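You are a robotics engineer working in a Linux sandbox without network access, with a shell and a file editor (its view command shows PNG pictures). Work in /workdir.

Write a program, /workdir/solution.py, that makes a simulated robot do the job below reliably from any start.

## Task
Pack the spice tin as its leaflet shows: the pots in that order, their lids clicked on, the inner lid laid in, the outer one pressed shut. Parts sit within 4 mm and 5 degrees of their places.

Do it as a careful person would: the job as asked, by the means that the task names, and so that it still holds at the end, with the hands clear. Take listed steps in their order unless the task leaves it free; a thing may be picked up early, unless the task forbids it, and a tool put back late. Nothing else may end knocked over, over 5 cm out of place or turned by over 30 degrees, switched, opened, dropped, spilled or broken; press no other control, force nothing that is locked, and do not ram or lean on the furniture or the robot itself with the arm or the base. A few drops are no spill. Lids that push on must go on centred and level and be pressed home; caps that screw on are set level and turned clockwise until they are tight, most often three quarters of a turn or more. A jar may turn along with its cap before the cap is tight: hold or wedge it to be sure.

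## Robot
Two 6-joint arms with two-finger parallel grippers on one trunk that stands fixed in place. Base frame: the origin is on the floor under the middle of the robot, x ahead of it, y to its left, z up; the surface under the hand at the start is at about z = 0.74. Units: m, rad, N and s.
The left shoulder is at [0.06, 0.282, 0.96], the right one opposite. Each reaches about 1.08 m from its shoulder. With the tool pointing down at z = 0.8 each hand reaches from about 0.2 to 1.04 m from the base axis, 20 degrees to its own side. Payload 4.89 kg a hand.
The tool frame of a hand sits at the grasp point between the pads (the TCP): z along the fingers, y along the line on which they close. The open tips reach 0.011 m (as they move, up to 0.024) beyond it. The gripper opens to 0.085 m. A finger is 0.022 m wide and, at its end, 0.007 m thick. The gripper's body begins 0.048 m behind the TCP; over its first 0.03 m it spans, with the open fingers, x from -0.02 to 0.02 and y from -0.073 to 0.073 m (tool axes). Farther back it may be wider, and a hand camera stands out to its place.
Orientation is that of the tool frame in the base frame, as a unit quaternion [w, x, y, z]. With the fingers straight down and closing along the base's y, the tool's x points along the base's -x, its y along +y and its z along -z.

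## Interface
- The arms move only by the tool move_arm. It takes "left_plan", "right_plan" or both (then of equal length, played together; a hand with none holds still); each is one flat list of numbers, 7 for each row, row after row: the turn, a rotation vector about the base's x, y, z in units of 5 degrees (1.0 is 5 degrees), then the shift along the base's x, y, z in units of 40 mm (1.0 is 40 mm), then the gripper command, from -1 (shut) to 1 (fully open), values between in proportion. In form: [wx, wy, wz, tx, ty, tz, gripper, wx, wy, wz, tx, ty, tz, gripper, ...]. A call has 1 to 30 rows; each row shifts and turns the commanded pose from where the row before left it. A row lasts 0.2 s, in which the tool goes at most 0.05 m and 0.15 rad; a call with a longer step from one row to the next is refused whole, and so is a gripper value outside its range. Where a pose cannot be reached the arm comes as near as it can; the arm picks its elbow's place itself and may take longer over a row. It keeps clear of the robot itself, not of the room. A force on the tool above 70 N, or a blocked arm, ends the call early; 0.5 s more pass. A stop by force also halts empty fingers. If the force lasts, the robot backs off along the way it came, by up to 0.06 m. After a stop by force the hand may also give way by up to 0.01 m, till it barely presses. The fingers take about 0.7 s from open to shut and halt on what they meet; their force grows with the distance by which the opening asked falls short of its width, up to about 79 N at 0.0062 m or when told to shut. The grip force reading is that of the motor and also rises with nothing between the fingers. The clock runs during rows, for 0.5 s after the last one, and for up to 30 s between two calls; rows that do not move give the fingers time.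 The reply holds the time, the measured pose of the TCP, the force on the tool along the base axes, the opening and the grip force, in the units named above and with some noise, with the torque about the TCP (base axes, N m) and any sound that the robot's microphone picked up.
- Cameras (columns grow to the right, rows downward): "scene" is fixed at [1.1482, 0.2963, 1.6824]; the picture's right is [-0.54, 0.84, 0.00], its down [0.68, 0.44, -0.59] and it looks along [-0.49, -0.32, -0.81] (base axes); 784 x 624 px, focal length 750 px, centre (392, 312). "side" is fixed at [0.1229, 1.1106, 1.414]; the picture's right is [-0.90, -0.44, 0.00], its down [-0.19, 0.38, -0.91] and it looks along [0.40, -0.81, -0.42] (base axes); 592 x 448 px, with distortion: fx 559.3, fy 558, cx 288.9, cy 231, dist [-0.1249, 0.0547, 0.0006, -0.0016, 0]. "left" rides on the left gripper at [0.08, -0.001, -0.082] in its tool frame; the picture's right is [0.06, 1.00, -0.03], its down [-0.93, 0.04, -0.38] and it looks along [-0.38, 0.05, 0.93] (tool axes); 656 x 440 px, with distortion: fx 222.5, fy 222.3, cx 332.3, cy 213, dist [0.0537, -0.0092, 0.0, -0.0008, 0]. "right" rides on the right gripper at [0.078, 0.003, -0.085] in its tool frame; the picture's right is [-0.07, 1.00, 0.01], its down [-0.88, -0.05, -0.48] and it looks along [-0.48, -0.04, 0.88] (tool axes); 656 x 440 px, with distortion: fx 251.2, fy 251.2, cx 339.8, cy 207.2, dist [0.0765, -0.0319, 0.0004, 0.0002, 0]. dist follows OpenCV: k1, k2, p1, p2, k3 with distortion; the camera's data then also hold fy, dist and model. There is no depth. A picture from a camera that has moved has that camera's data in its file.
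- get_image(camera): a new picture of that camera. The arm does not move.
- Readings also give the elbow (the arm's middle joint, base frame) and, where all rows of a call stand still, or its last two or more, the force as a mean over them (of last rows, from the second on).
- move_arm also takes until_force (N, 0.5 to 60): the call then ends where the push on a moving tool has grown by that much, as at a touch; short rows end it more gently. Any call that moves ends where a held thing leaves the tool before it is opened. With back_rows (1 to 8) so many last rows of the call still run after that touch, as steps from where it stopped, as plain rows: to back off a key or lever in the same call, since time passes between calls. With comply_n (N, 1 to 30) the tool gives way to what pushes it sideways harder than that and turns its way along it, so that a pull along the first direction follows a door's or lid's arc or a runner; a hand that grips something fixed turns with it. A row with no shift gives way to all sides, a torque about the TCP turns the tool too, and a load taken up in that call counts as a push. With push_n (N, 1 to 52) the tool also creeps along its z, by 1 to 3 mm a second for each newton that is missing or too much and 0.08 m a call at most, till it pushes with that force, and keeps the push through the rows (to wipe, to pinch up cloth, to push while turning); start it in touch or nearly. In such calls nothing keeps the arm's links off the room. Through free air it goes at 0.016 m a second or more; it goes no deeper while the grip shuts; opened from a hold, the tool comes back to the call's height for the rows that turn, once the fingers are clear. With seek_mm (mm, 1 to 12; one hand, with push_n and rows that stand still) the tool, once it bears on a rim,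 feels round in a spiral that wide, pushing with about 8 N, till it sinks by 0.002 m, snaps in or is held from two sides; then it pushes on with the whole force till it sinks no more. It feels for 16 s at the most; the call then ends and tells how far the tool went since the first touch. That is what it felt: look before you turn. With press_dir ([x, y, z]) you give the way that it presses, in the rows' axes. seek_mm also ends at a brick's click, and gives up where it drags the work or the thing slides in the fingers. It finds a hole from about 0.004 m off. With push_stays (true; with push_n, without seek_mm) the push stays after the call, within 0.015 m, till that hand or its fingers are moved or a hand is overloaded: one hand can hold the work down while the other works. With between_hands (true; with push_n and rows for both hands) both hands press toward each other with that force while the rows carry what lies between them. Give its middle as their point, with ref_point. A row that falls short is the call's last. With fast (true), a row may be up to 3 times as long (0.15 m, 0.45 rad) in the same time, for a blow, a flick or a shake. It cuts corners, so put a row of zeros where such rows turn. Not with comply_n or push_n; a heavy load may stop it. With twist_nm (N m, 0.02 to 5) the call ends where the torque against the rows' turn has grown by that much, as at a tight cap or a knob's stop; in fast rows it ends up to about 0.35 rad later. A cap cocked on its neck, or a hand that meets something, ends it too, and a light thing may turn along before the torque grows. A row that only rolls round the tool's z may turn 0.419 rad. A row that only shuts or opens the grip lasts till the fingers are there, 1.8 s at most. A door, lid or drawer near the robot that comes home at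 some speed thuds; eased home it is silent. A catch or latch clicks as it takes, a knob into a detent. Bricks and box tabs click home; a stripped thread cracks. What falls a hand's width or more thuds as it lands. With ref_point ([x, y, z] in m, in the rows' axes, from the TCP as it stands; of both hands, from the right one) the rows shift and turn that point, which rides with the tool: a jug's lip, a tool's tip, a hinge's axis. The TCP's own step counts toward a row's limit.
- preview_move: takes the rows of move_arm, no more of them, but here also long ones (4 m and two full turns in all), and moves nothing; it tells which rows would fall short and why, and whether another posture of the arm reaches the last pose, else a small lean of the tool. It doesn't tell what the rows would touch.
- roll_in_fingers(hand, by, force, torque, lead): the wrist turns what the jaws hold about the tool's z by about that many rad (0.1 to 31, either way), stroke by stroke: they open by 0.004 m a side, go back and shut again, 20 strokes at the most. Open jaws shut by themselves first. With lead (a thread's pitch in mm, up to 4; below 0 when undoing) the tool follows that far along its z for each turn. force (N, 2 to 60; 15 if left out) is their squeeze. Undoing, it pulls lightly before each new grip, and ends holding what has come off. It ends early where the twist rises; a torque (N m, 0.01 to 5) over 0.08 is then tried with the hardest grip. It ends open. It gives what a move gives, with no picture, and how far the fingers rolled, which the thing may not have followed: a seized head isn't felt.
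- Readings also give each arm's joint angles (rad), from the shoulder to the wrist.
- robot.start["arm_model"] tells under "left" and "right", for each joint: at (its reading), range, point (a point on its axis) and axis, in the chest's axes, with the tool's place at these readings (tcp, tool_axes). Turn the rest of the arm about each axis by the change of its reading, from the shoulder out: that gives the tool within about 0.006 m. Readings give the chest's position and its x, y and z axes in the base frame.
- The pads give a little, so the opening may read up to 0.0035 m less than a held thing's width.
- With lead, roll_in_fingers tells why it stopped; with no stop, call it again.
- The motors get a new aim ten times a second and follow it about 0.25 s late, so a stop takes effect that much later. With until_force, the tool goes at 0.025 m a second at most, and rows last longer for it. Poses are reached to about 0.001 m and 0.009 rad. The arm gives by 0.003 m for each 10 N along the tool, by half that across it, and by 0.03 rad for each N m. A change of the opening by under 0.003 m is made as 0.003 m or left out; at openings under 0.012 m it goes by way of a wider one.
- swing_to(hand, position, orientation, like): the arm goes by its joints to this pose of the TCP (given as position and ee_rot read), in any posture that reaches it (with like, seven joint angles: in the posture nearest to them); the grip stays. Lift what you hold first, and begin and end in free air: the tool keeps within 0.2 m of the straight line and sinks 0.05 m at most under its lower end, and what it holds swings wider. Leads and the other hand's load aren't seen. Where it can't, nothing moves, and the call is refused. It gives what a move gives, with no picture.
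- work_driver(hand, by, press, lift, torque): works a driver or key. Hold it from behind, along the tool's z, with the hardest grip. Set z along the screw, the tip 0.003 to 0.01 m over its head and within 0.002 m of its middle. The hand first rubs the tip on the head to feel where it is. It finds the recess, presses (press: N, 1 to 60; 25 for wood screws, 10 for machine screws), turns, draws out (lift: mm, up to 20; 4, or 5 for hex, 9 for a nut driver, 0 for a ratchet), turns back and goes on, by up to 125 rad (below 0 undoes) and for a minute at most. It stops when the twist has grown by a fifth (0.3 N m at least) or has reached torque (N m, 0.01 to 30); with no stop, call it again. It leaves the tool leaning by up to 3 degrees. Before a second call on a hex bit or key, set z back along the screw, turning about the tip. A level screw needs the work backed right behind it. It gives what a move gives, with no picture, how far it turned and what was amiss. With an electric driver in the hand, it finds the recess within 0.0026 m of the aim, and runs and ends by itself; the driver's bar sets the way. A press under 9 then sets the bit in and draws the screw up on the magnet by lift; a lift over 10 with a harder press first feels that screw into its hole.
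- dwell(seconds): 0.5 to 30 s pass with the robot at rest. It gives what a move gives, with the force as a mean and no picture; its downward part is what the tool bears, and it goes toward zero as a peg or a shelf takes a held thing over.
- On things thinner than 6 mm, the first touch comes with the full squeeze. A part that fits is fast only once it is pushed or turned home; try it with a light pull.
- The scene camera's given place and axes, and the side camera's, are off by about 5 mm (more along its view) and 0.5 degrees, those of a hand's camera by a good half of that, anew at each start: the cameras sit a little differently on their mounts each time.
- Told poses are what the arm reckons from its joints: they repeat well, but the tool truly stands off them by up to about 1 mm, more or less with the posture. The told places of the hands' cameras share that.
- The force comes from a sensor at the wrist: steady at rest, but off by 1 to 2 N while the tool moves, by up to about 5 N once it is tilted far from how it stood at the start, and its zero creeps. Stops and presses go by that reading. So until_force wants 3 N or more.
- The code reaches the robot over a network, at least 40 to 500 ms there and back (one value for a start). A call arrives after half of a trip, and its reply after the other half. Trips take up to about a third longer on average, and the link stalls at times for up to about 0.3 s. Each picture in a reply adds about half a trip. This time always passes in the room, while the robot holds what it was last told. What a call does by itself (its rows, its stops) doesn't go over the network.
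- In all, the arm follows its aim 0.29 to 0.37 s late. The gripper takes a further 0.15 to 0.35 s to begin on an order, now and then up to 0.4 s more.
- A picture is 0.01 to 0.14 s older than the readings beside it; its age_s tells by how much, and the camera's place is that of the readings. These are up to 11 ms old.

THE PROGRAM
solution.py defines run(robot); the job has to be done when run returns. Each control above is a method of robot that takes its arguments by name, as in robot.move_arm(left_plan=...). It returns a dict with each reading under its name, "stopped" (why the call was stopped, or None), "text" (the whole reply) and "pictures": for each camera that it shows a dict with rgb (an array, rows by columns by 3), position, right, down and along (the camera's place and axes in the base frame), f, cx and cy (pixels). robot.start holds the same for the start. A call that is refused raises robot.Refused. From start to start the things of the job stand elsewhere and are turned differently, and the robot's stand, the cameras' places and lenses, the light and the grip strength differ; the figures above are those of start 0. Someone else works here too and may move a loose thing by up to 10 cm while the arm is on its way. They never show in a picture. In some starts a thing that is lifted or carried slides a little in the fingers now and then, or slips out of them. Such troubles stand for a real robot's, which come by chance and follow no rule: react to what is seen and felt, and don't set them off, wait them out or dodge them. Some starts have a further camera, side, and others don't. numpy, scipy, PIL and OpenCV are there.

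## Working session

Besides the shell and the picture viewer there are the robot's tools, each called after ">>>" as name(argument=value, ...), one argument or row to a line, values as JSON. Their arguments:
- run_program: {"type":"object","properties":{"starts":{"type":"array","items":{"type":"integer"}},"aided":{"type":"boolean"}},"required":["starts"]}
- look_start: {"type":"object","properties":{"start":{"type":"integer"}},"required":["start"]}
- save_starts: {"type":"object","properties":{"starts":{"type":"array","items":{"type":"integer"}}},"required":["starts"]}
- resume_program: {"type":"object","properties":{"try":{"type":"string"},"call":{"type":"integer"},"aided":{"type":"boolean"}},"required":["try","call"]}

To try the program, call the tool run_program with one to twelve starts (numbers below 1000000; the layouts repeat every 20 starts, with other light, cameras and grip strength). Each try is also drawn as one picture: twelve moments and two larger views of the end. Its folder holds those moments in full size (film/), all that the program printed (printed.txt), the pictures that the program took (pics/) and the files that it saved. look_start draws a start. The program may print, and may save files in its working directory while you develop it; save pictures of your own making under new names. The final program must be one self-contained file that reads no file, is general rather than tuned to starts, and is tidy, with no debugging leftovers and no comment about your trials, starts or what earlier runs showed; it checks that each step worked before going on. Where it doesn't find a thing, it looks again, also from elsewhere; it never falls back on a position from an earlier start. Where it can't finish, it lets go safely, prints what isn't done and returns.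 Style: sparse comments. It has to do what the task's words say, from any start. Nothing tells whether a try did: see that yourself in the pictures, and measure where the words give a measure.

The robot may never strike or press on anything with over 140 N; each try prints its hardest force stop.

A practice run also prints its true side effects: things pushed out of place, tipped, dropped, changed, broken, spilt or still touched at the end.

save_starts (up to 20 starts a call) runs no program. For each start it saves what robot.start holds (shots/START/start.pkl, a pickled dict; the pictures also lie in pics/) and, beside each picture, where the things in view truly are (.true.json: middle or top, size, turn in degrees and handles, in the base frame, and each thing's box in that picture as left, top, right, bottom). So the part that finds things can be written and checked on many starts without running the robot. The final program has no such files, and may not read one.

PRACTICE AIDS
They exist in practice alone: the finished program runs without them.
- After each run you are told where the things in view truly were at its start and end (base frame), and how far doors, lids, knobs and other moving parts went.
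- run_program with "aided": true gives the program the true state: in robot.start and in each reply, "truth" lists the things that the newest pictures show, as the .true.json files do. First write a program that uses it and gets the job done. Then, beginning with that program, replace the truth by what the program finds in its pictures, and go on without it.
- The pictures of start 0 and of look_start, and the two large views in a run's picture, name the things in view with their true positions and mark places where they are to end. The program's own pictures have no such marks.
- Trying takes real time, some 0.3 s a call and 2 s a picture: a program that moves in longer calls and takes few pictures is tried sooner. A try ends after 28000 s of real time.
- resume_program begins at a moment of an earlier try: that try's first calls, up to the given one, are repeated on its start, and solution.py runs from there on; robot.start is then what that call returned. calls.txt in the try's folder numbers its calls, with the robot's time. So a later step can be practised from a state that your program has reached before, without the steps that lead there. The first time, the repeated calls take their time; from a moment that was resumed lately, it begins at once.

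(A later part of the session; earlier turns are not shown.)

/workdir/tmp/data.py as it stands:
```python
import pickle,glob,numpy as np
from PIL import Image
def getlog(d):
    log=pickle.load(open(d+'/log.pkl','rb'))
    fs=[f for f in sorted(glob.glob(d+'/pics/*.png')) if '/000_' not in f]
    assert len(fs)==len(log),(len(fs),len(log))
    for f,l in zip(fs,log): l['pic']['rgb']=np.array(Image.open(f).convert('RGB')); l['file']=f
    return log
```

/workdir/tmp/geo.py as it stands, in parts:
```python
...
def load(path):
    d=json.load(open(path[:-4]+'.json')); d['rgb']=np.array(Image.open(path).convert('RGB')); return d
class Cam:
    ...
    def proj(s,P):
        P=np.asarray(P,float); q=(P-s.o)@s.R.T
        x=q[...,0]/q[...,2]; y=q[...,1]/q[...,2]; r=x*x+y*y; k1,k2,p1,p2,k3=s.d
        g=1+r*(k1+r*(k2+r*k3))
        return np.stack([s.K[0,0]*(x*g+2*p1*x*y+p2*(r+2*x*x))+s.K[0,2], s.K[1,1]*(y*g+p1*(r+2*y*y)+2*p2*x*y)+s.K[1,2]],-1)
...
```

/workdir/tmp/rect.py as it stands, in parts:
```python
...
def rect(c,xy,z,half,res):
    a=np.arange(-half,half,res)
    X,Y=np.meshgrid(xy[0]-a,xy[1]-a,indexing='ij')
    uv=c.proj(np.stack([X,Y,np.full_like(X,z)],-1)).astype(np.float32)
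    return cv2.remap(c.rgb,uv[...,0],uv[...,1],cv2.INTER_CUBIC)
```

View /workdir/tmp/a.png

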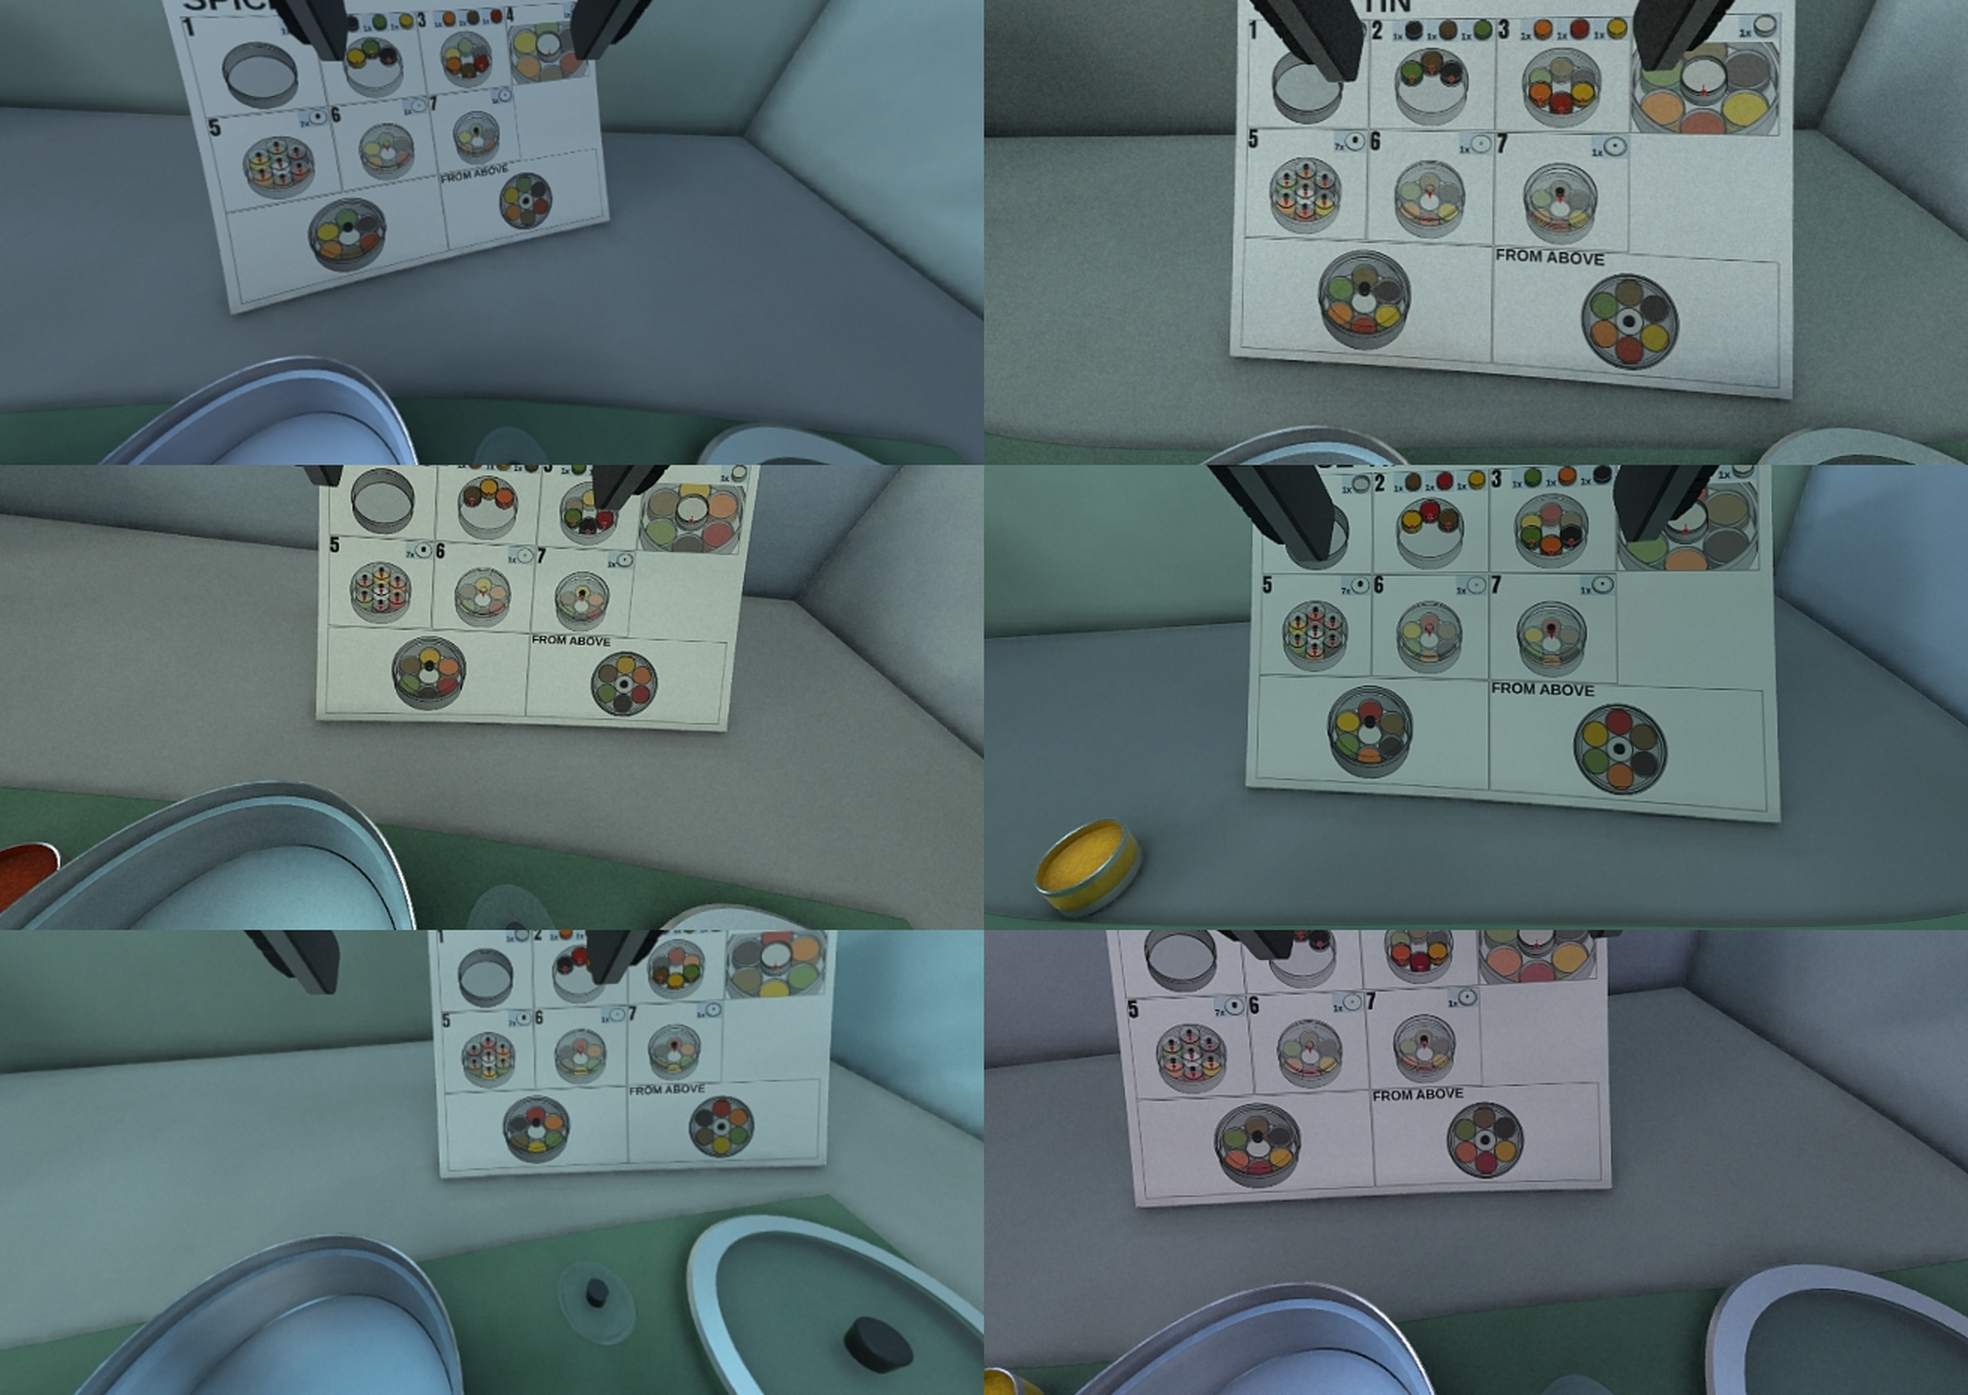

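```bash
cd /workdir; cat > tmp/leafgeo.py <<'E'
import sys; sys.path.insert(0,'/workdir/tmp')
from data import *; from geo import *
from scipy.optimize import least_squares
sift=cv2.SIFT_create(contrastThreshold=0.02)
def feats(c):
    g=cv2.resize(cv2.cvtColor(c.rgb,cv2.COLOR_RGB2GRAY),None,fx=2,fy=2,interpolation=cv2.INTER_CUBIC)
    k,d=sift.detectAndCompute(g,None); return (np.array([p.pt for p in k])+0.5)/2-0.5,d
def plane(a,b,z0):
    (ka,da),(kb,db)=feats(a),feats(b); P=[]
    for m,n in cv2.BFMatcher().knnMatch(da,db,k=2):
        if m.distance<0.8*n.distance:
            X=tri([(a,ka[m.queryIdx]),(b,kb[m.trainIdx])])
            if np.linalg.norm(a.proj(X)-ka[m.queryIdx])<1.2 and 0.82<X[0]<1.35 and z0<X[2]<1.1 and abs(X[1])<0.45:P.append(X)
    P=np.array(P)
    def res(p): 
        n=np.array([-np.cos(p[0])*np.sin(p[1]),-np.sin(p[0])*np.sin(p[1]),np.cos(p[1])]); return (P-[p[2],0,z0])@n
    r=least_squares(res,[0,0.9,0.9],loss='cauchy',f_scale=0.003); return r.x,len(P),P
out=[]
def rectl(c,p,z0,y0):
    u=np.array([np.sin(p[0]),-np.cos(p[0]),0]); v=np.array([np.cos(p[0])*np.cos(p[1]),np.sin(p[0])*np.cos(p[1]),np.sin(p[1])])
    U,V=np.meshgrid(np.arange(-0.25,0.25,0.0005),np.arange(0.36,-0.04,-0.0005))
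    uv=c.proj(np.array([p[2],0,z0])+(U[...,None]-y0)*u+V[...,None]*v).astype(np.float32)
    return cv2.remap(c.rgb,uv[...,0],uv[...,1],cv2.INTER_CUBIC)[:800,:1000]
a=Cam(load('runs/003_start0/pics/003_right.png'));b=Cam(load('runs/003_start0/pics/006_right.png'))
p,n,P=plane(a,b,0.749);print(0,np.degrees(p[:2]),p[2],n);out.append(rectl(a,p,0.749,np.median(P[:,1])))
for s in (2,3,5,6,10,13):
    log=getlog(f'runs/009_start{s}'); z0=[t for t in log[0]['truth']+log[1]['truth'] if 'tin' in t['name']][0]['foot_top_z'][0]
    a,b=Cam(log[4]['pic']),Cam(log[3]['pic'])
    p,n,P=plane(a,b,z0);print(s,np.degrees(p[:2]),p[2],n)
    if s in(3,5,6): out.append(rectl(a,p,z0,np.median(P[:,1])))
Image.fromarray(np.vstack([np.hstack(out[:2]),np.hstack(out[2:])])).save('tmp/a.png')
E
python3 tmp/leafgeo.py
```

```text
0 [-4.86527557 60.31875512] 0.9287406609718389 273
2 [14.67359728 59.53004078] 0.8378765547582461 282
3 [-5.39931545 58.38967284] 0.8847254172986608 307
5 [ 3.48713927 59.84214248] 0.8777710004247413 247
6 [-6.07880394 60.39434769] 0.9958761620068052 232
10 [-0.67351932 59.99486597] 1.056608522193666 131
13 [-1.66520914 58.04396934] 1.0066939010305702 56
```

View /workdir/tmp/a.png

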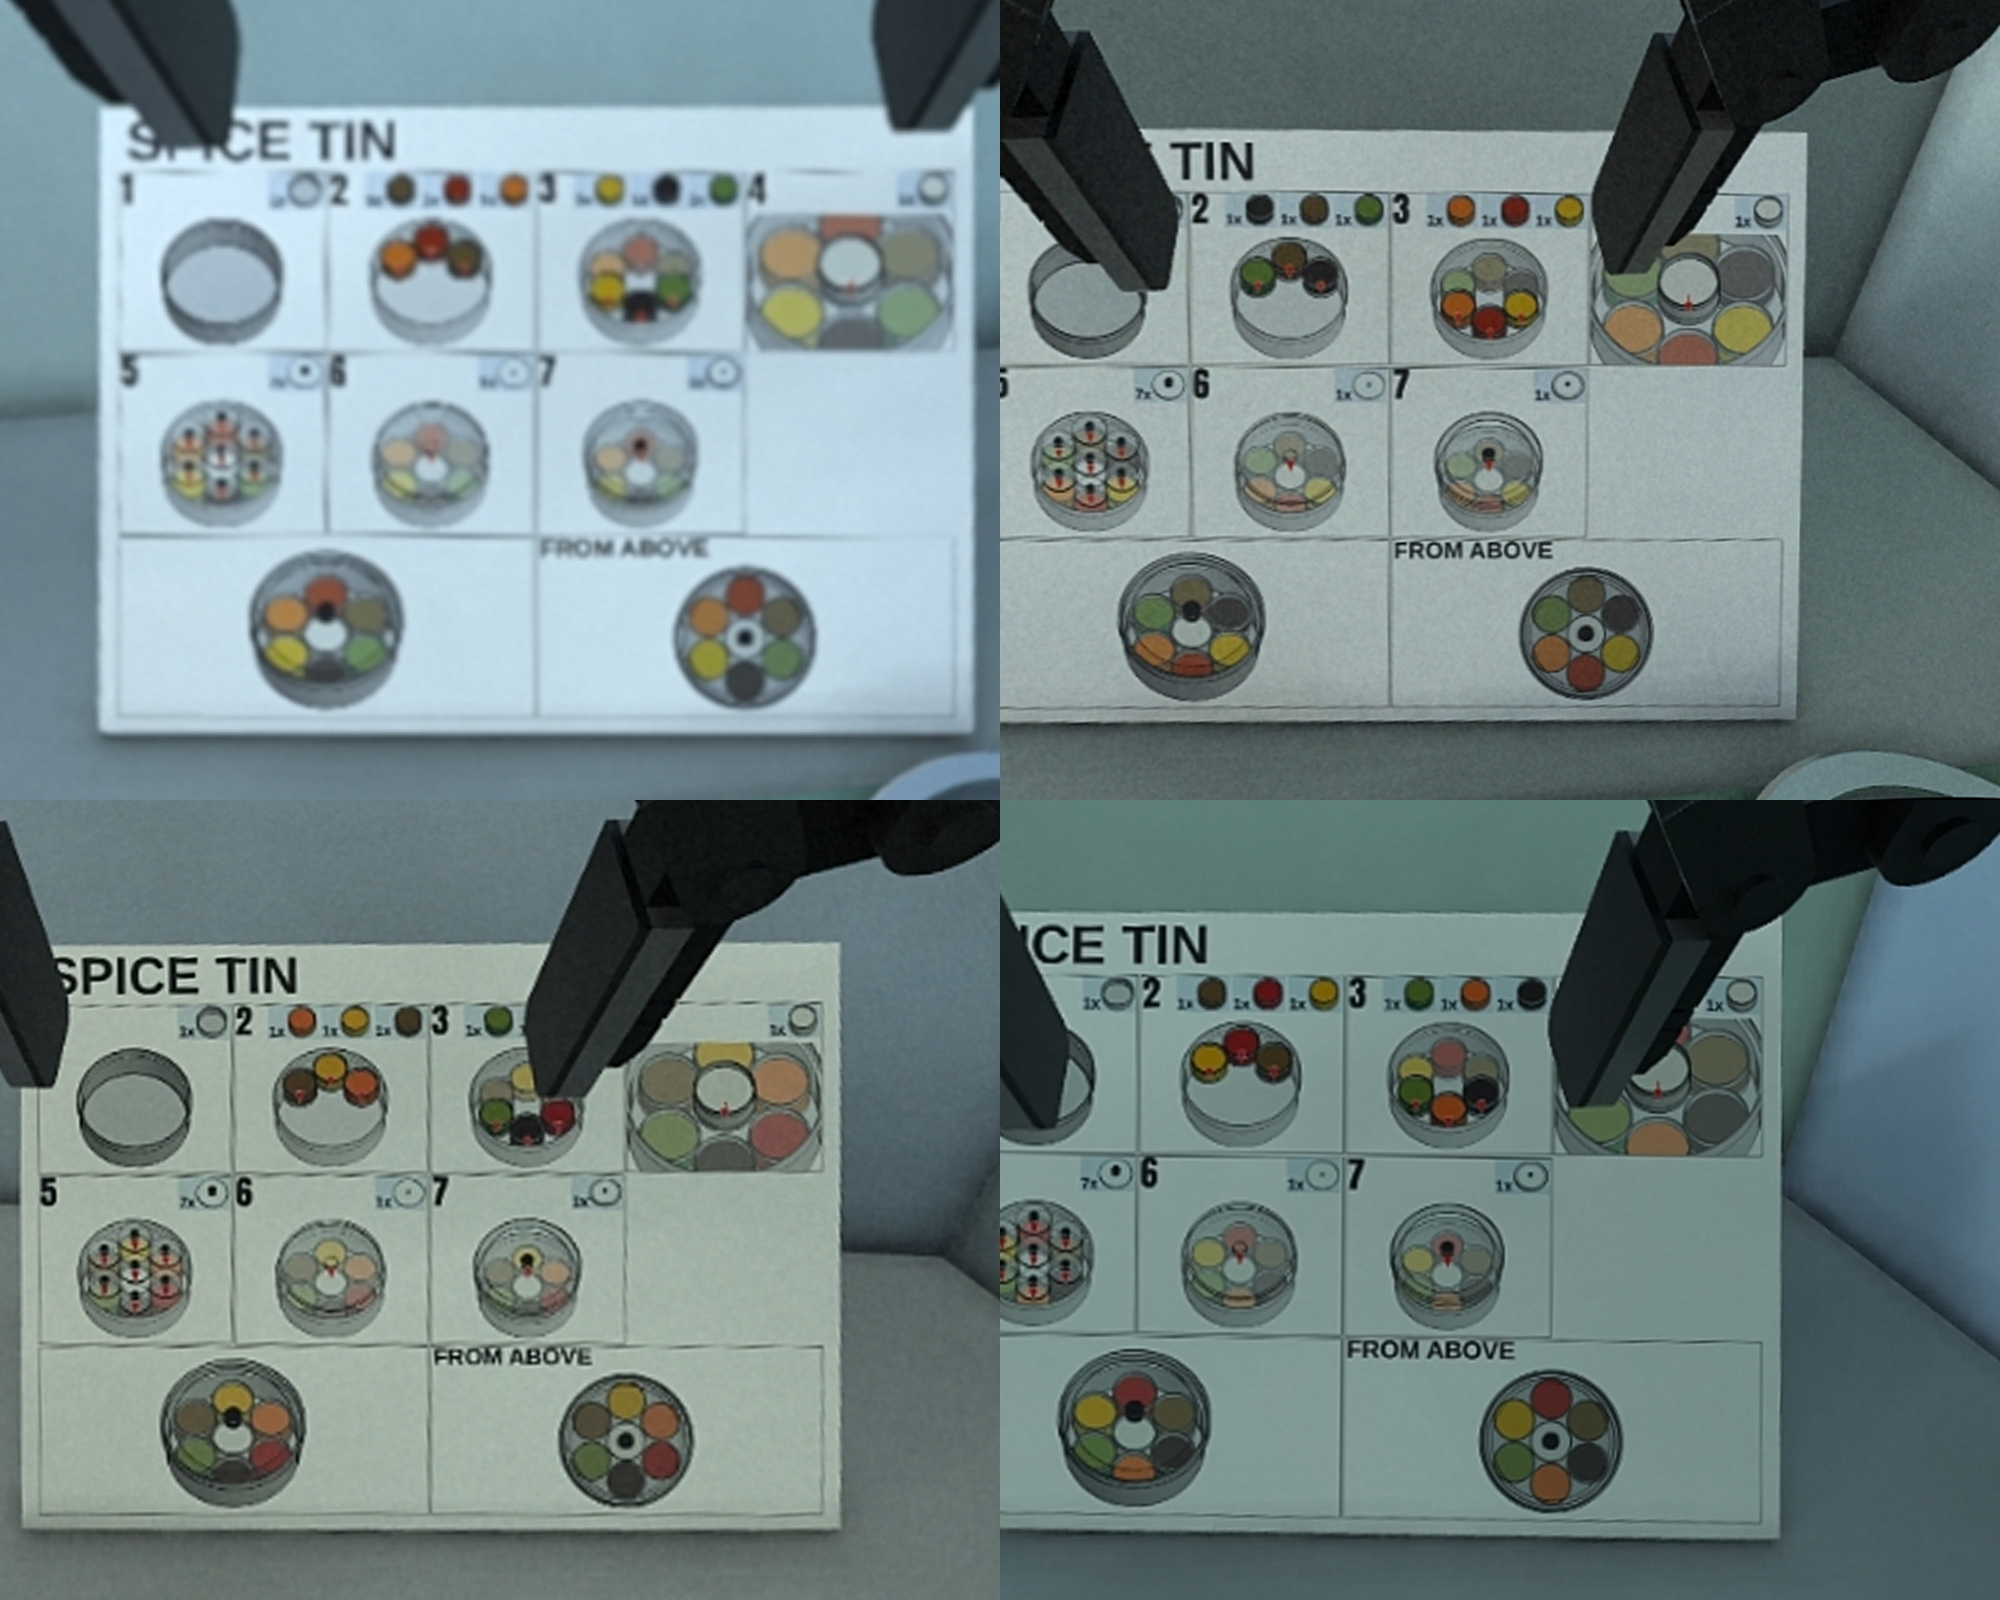

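```bash
cd /workdir; python3 - <<'E'
import sys; sys.path.insert(0,'/workdir/tmp')
from data import *; from rect import *
tiles=[]
for s in (2,3,6,13):
    log=getlog(f'runs/009_start{s}')
    for l in log:
        if l['tag'][0] in 'AB':
            c=eval(l['tag'][2:]); t=min(l['truth'],key=lambda t:np.linalg.norm(np.subtract(t['centre'],c)))
            if 'inner' in t['name']: continue
            tiles.append(rect(Cam(l['pic']),t['centre'],t['foot_top_z'][1],0.042,0.00042)[:200,:200])
tiles=tiles[:70]
M=np.vstack([np.hstack(tiles[i:i+10]) for i in range(0,len(tiles)//10*10,10)])
Image.fromarray(np.clip(M*1.4,0,255).astype(np.uint8)).save('tmp/a.png')
E
```

```text
(no output)
```

View /workdir/tmp/a.png

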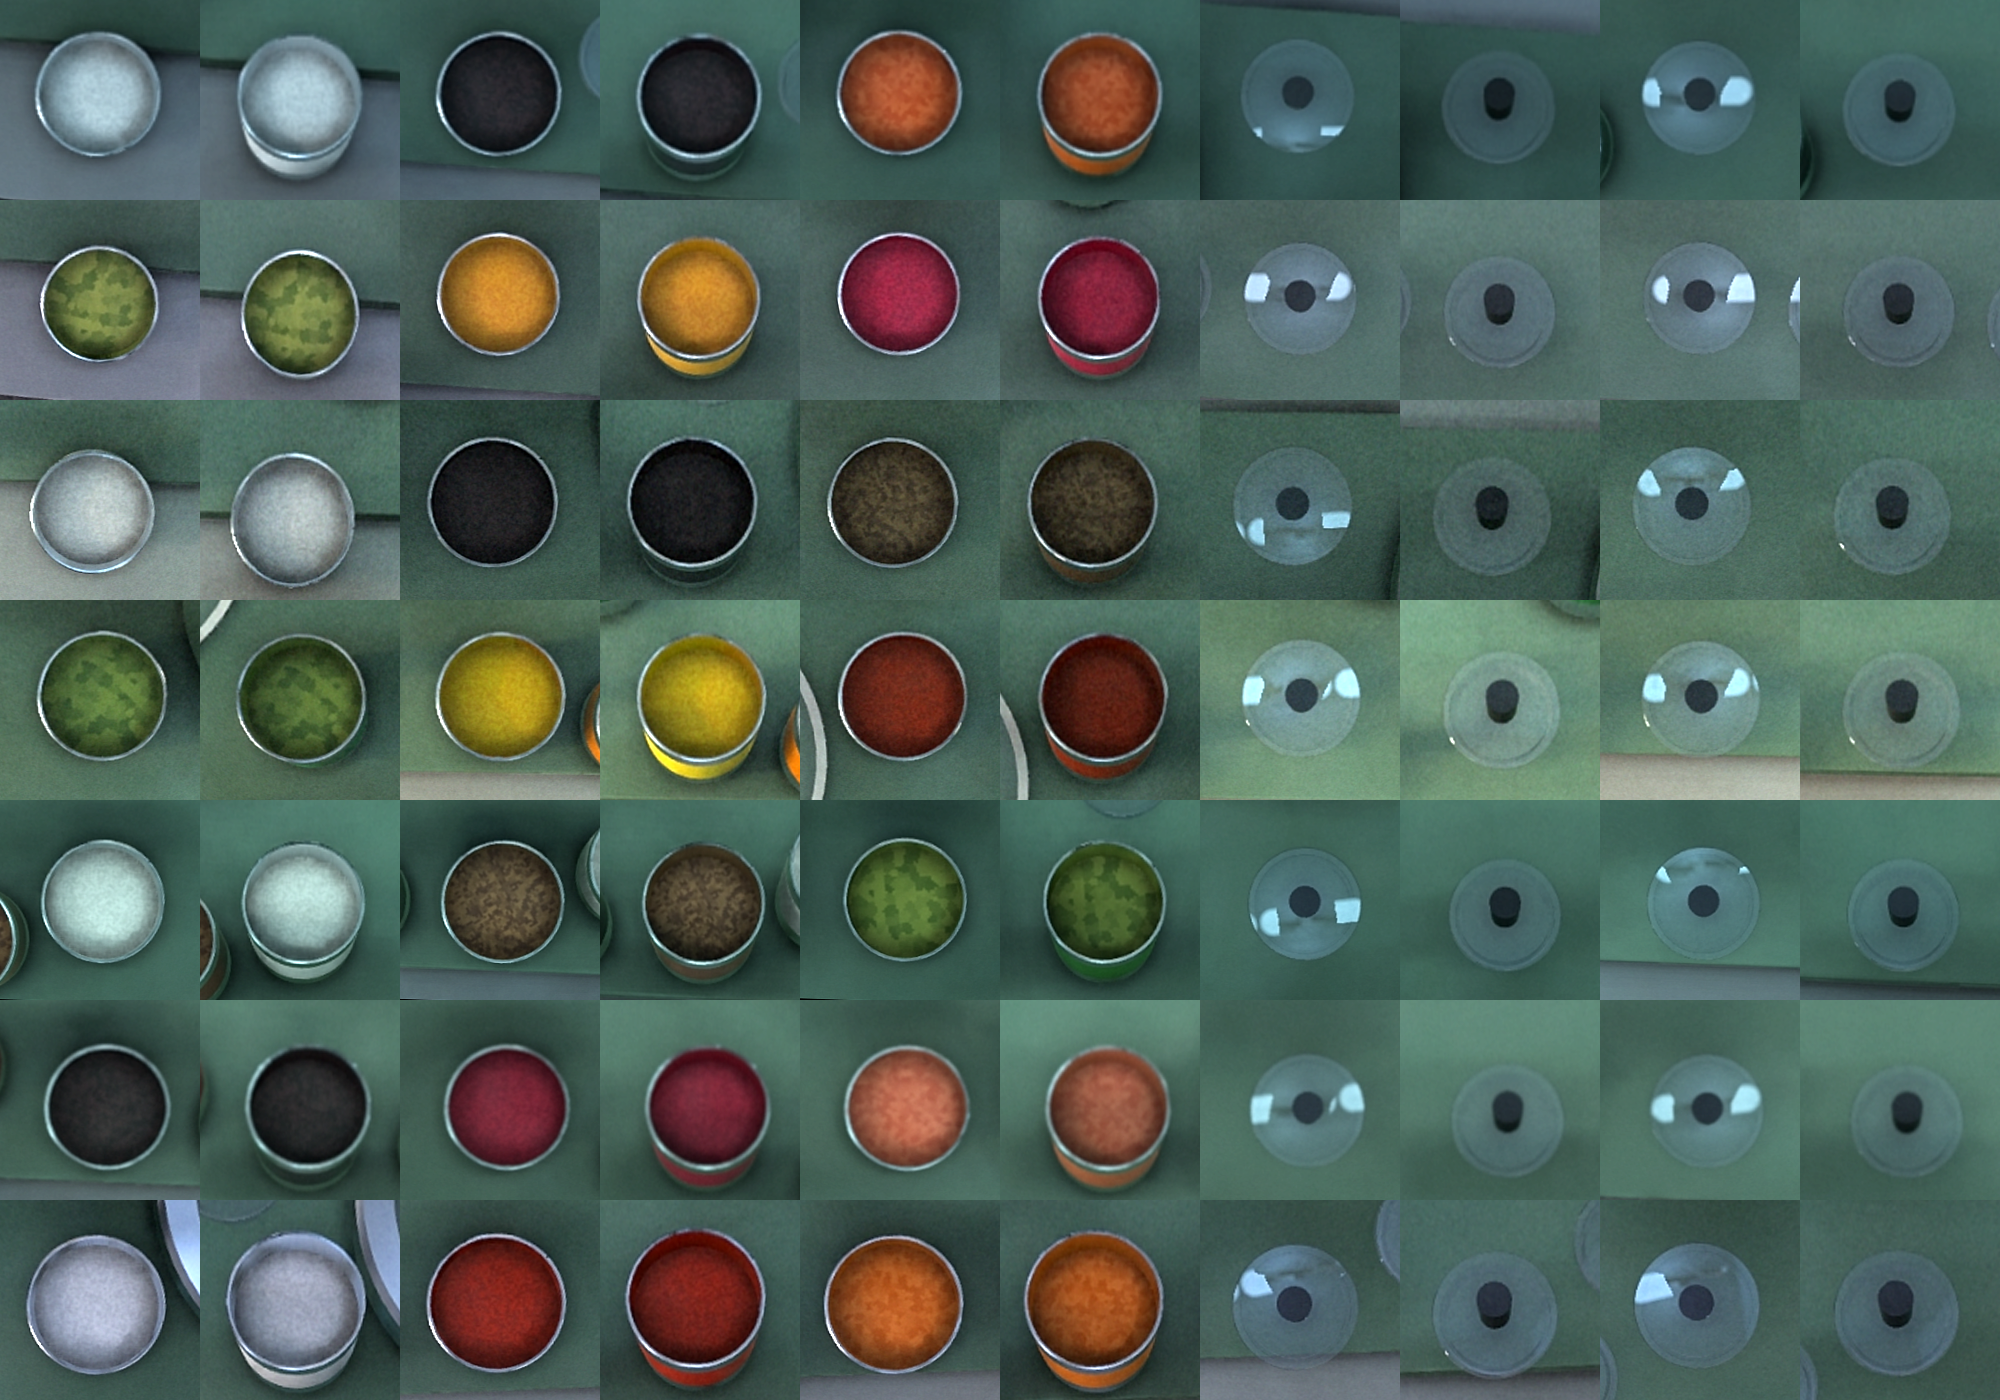

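```bash
cd /workdir; mkdir -p src; cat > src/a_geometry.py <<'E'
"""Packs the spice tin as its leaflet shows, guided by the two hand cameras and by touch."""
from collections import namedtuple

import cv2
import numpy as np
from scipy import ndimage
from scipy.optimize import linear_sum_assignment, minimize
from scipy.spatial import ConvexHull
from scipy.spatial.transform import Rotation

MM = 0.001
UP = np.array([0.0, 0.0, 1.0])
DOWN = np.diag([-1.0, 1.0, -1.0])


class Trouble(Exception):
    """A step has not worked out."""


def turn(vector):
    return Rotation.from_rotvec(vector).as_matrix()


def heading(angle):
    angle = np.asarray(angle, float)
    return np.stack([np.cos(angle), np.sin(angle), np.zeros_like(angle)], -1)


def apart(a, b):
    return float(np.hypot(a[0] - b[0], a[1] - b[1]))


def at_height(point, z):
    return np.array([point[0], point[1], z])


def wrap(angle):
    return (angle + np.pi) % (2 * np.pi) - np.pi


# ---------------------------------------------------------------- the kit

# The kit's proportions in mm, heights from a part's foot. Its scale is measured at each start.
# A circle shows as a bright "line", or as the outline of a "dark" or "light" cylinder from low to high.
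Circle = namedtuple("Circle", "shows radius high low width", defaults=(0.0, 1.3))
Shape = namedtuple("Shape", "radius body height grip_width circles")
SHAPES = {
    "tin": Shape(86.0, 67.7, 67.7, 0.0, [Circle("line", 85.3, 67.5), Circle("line", 81.8, 53.0, width=3.0)]),
    "pot": Shape(26.0, 33.4, 33.4, 52.0, [Circle("line", 25.2, 33.1)]),
    "pot lid": Shape(25.5, 8.3, 19.5, 14.0, [Circle("dark", 6.7, 19.5, 8.3), Circle("light", 25.4, 7.8, 6.5)]),
    "inner lid": Shape(82.0, 2.8, 15.0, 20.0, [Circle("line", 79.7, 2.8, width=4.6), Circle("light", 9.6, 15.0, 2.8)]),
    "outer lid": Shape(88.5, 14.8, 31.0, 24.0, [Circle("light", 88.0, 13.0, 0.0), Circle("dark", 11.5, 31.0, 14.8)]),
}
TIN_FLOOR, TIN_BORE, TIN_LEDGE, TIN_MOUTH = 4.0, 80.0, 53.0, 83.5


class Thing:
    """A part of the kit: the middle of its foot and the way its axis points."""

    def __init__(self, kind, foot, unit, axis=UP, spice=None):
        self.kind, self.shape, self.unit, self.spice = kind, SHAPES[kind], unit, spice
        self.foot, self.axis = np.array(foot, float), np.array(axis, float)

    def __str__(self):
        return f"{self.spice} pot" if self.spice else self.kind

    def copy(self, foot=None, axis=None):
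        return Thing(self.kind, self.foot if foot is None else foot, self.unit,
                     self.axis if axis is None else axis, self.spice)

    @property
    def radius(self):
        return self.shape.radius * self.unit

    @property
    def top(self):
        return self.level(self.shape.height)

    @property
    def tilt(self):
        return np.degrees(np.arccos(np.clip(self.axis[2], -1, 1)))

    @property
    def frame(self):
        hinge = np.cross(UP, self.axis)
        return turn(hinge / max(np.linalg.norm(hinge), 1e-9) * np.radians(self.tilt))

    def level(self, height):
        return self.foot + self.axis * height * self.unit

    def distance(self, points):
        """How far points keep from the space under this thing's upper faces."""
        out = np.hypot(*(points[:, :2] - self.level(self.shape.body / 2)[:2]).T)
        slant = self.radius * np.sin(np.radians(self.tilt))
        high = points[:, 2] - self.foot[2] - slant
        shape, unit = self.shape, self.unit
        if self.kind == "tin":
            rings = [(TIN_MOUTH, shape.radius, shape.height), (TIN_BORE, shape.radius, TIN_LEDGE)]
        else:
            rings = [(-1e3, shape.radius, shape.body), (-1e3, shape.grip_width / 2, shape.height)]
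        return np.min([np.max([inner * unit - out, out - outer * unit, high - top * unit], 0)
                       for inner, outer, top in rings], 0)


# ---------------------------------------------------------------- the gripper

def tip_reach(gap):
    """How far the fingertips stand beyond the TCP; they swing on links of 57.5 mm."""
    return np.sqrt(0.0575 ** 2 - (gap / 2 - 0.0057) ** 2) - 0.033


def gripper_solids(gap):
    """Corners of the convex pieces of the gripper, in the tool's frame."""
    y, z = gap / 2 / MM, tip_reach(gap) / MM
    pieces = [[(11, y, z), (11, y + 7.5, z), (11, y + 7.5, z - 38), (11, y, z - 38)],
              [(8, y, z - 3), (8, y + 9, z - 3), (9, y + 21, z - 38), (9, y, z - 38)],
              [(19, y + 1, z - 39), (19, y + 14, z - 39), (14, y + 32, z - 48), (14, 62 + y / 4, -62 - y / 2),
               (19, 38, -95), (19, 7, -80)],
              [(18, 0, -62), (18, 20, -62), (30, 30, -85), (38, 30, -130), (38, 0, -130), (34, 0, -85)]]
    return [np.vstack([np.array(piece) * [face, side, 1] for face in (1, -1)]) * MM
            for piece in pieces for side in (1, -1)]


def gripper_points(gap, camera):
    """Points spread over the gripper and its camera, in the tool's frame."""
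    box = camera + 0.022 * np.array([(x, y, z) for x in (-1, 1) for y in (-1.2, 1.2) for z in (-1, 0.8)])
    points = []
    for corners in gripper_solids(gap) + [box]:
        a, b = np.triu_indices(len(corners), 1)
        points += [corners] + [corners[a] + share * (corners[b] - corners[a]) for share in (0.25, 0.5, 0.75)]
    return np.vstack(points)


# ---------------------------------------------------------------- pictures

def camera_pose(picture):
    left, _, right = np.linalg.svd(np.array([picture["right"], picture["down"], picture["along"]], float).T)
    return np.array(picture["position"], float), left @ right


class Mount:
    """Where a hand's camera is said to sit on the tool, and the correction found for that."""

    def __init__(self, picture, tcp, tool):
        place, axes = camera_pose(picture)
        self.place, self.axes = tool.T @ (place - tcp), tool.T @ axes
        self.error = np.zeros(6)


class View:
    """A hand camera's picture, with the parts that the hand itself hides masked off."""

    def __init__(self, picture, mount, gap):
        self.mount, self.told = mount, camera_pose(picture)
        self.tool = self.told[1] @ mount.axes.T
        self.tcp = self.told[0] - self.tool @ mount.place
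        self.focal = np.array([picture["f"], picture.get("fy", picture["f"])], float)
        self.centre = np.array([picture["cx"], picture["cy"]], float) - 0.5
        self.lens = np.array(picture.get("dist", np.zeros(5)), float)
        self.rgb = cv2.GaussianBlur(np.asarray(picture["rgb"], np.float32), (0, 0), 0.6)
        self.correct()
        self.clear = np.zeros(self.rgb.shape[:2], np.uint8)
        self.clear[3:-3, 3:-3] = 1
        for corners in gripper_solids(gap):
            self.hide(corners @ self.tool.T + self.tcp, 5 if mount.error.any() else 11)

    def correct(self):
        self.place = self.told[0] + self.told[1] @ self.mount.error[:3]
        self.axes = self.told[1] @ turn(self.mount.error[3:])

    def hide(self, points, margin):
        outline = cv2.convexHull(self.project(points).round().astype(np.int32))
        cv2.fillConvexPoly(self.clear, outline, 0)
        cv2.polylines(self.clear, [outline], True, 0, 2 * margin)

    def project(self, points):
        local = (points - self.place) @ self.axes
        x, y = np.moveaxis(local[..., :2] / np.maximum(local[..., 2:], 1e-3), -1, 0)
        k1, k2, p1, p2, k3 = self.lens
        r = x * x + y * y
        inside, r = r < 3.5, np.minimum(r, 3.5)
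        gain = 1 + r * (k1 + r * (k2 + r * k3))
        return np.stack([x * gain + inside * (2 * p1 * x * y + p2 * (r + 2 * x * x)),
                         y * gain + inside * (2 * p2 * x * y + p1 * (r + 2 * y * y))], -1) * self.focal + self.centre

    def pixels(self, where):
        """The colours at these pixels, and whether they are in plain view."""
        flat = where.reshape(-1, where.shape[-2], 2).astype(np.float32)
        colours = cv2.remap(self.rgb, flat, None, cv2.INTER_LINEAR, borderMode=cv2.BORDER_REPLICATE)
        seen = cv2.remap(self.clear, flat, None, cv2.INTER_NEAREST) > 0
        return colours.reshape(where.shape[:-1] + (3,)), seen.reshape(where.shape[:-1])

    def sample(self, points):
        return self.pixels(self.project(points))


E
python3 - <<'E'
import sys; sys.path.insert(0,'/workdir/tmp'); sys.path.insert(0,'/workdir/src')
from data import *; from a_geometry import *
def mounts(s):
    d=pickle.load(open(f'shots/{s}/start.pkl','rb'))
    return {h:Mount(d['pictures'][h],np.array(d[h+'_position']),DOWN) for h in('left','right')}
ims=[]
for s,i in ((2,6),(3,19),(5,7),(6,18),(13,6),(13,21)):
    l=getlog(f'runs/009_start{s}')[i]; v=View(l['pic'],mounts(s)[l['hand']],l['read'][l['hand']+'_finger_gap'])
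    im=np.clip(l['pic']['rgb']*1.4,0,255).astype(np.uint8); im[cv2.morphologyEx(v.clear,cv2.MORPH_GRADIENT,np.ones((2,2)))>0]=(255,0,0); ims.append(im)
Image.fromarray(np.vstack([np.hstack(ims[:3]),np.hstack(ims[3:])])).save('tmp/a.png')
E
```

```text
(no output)
```

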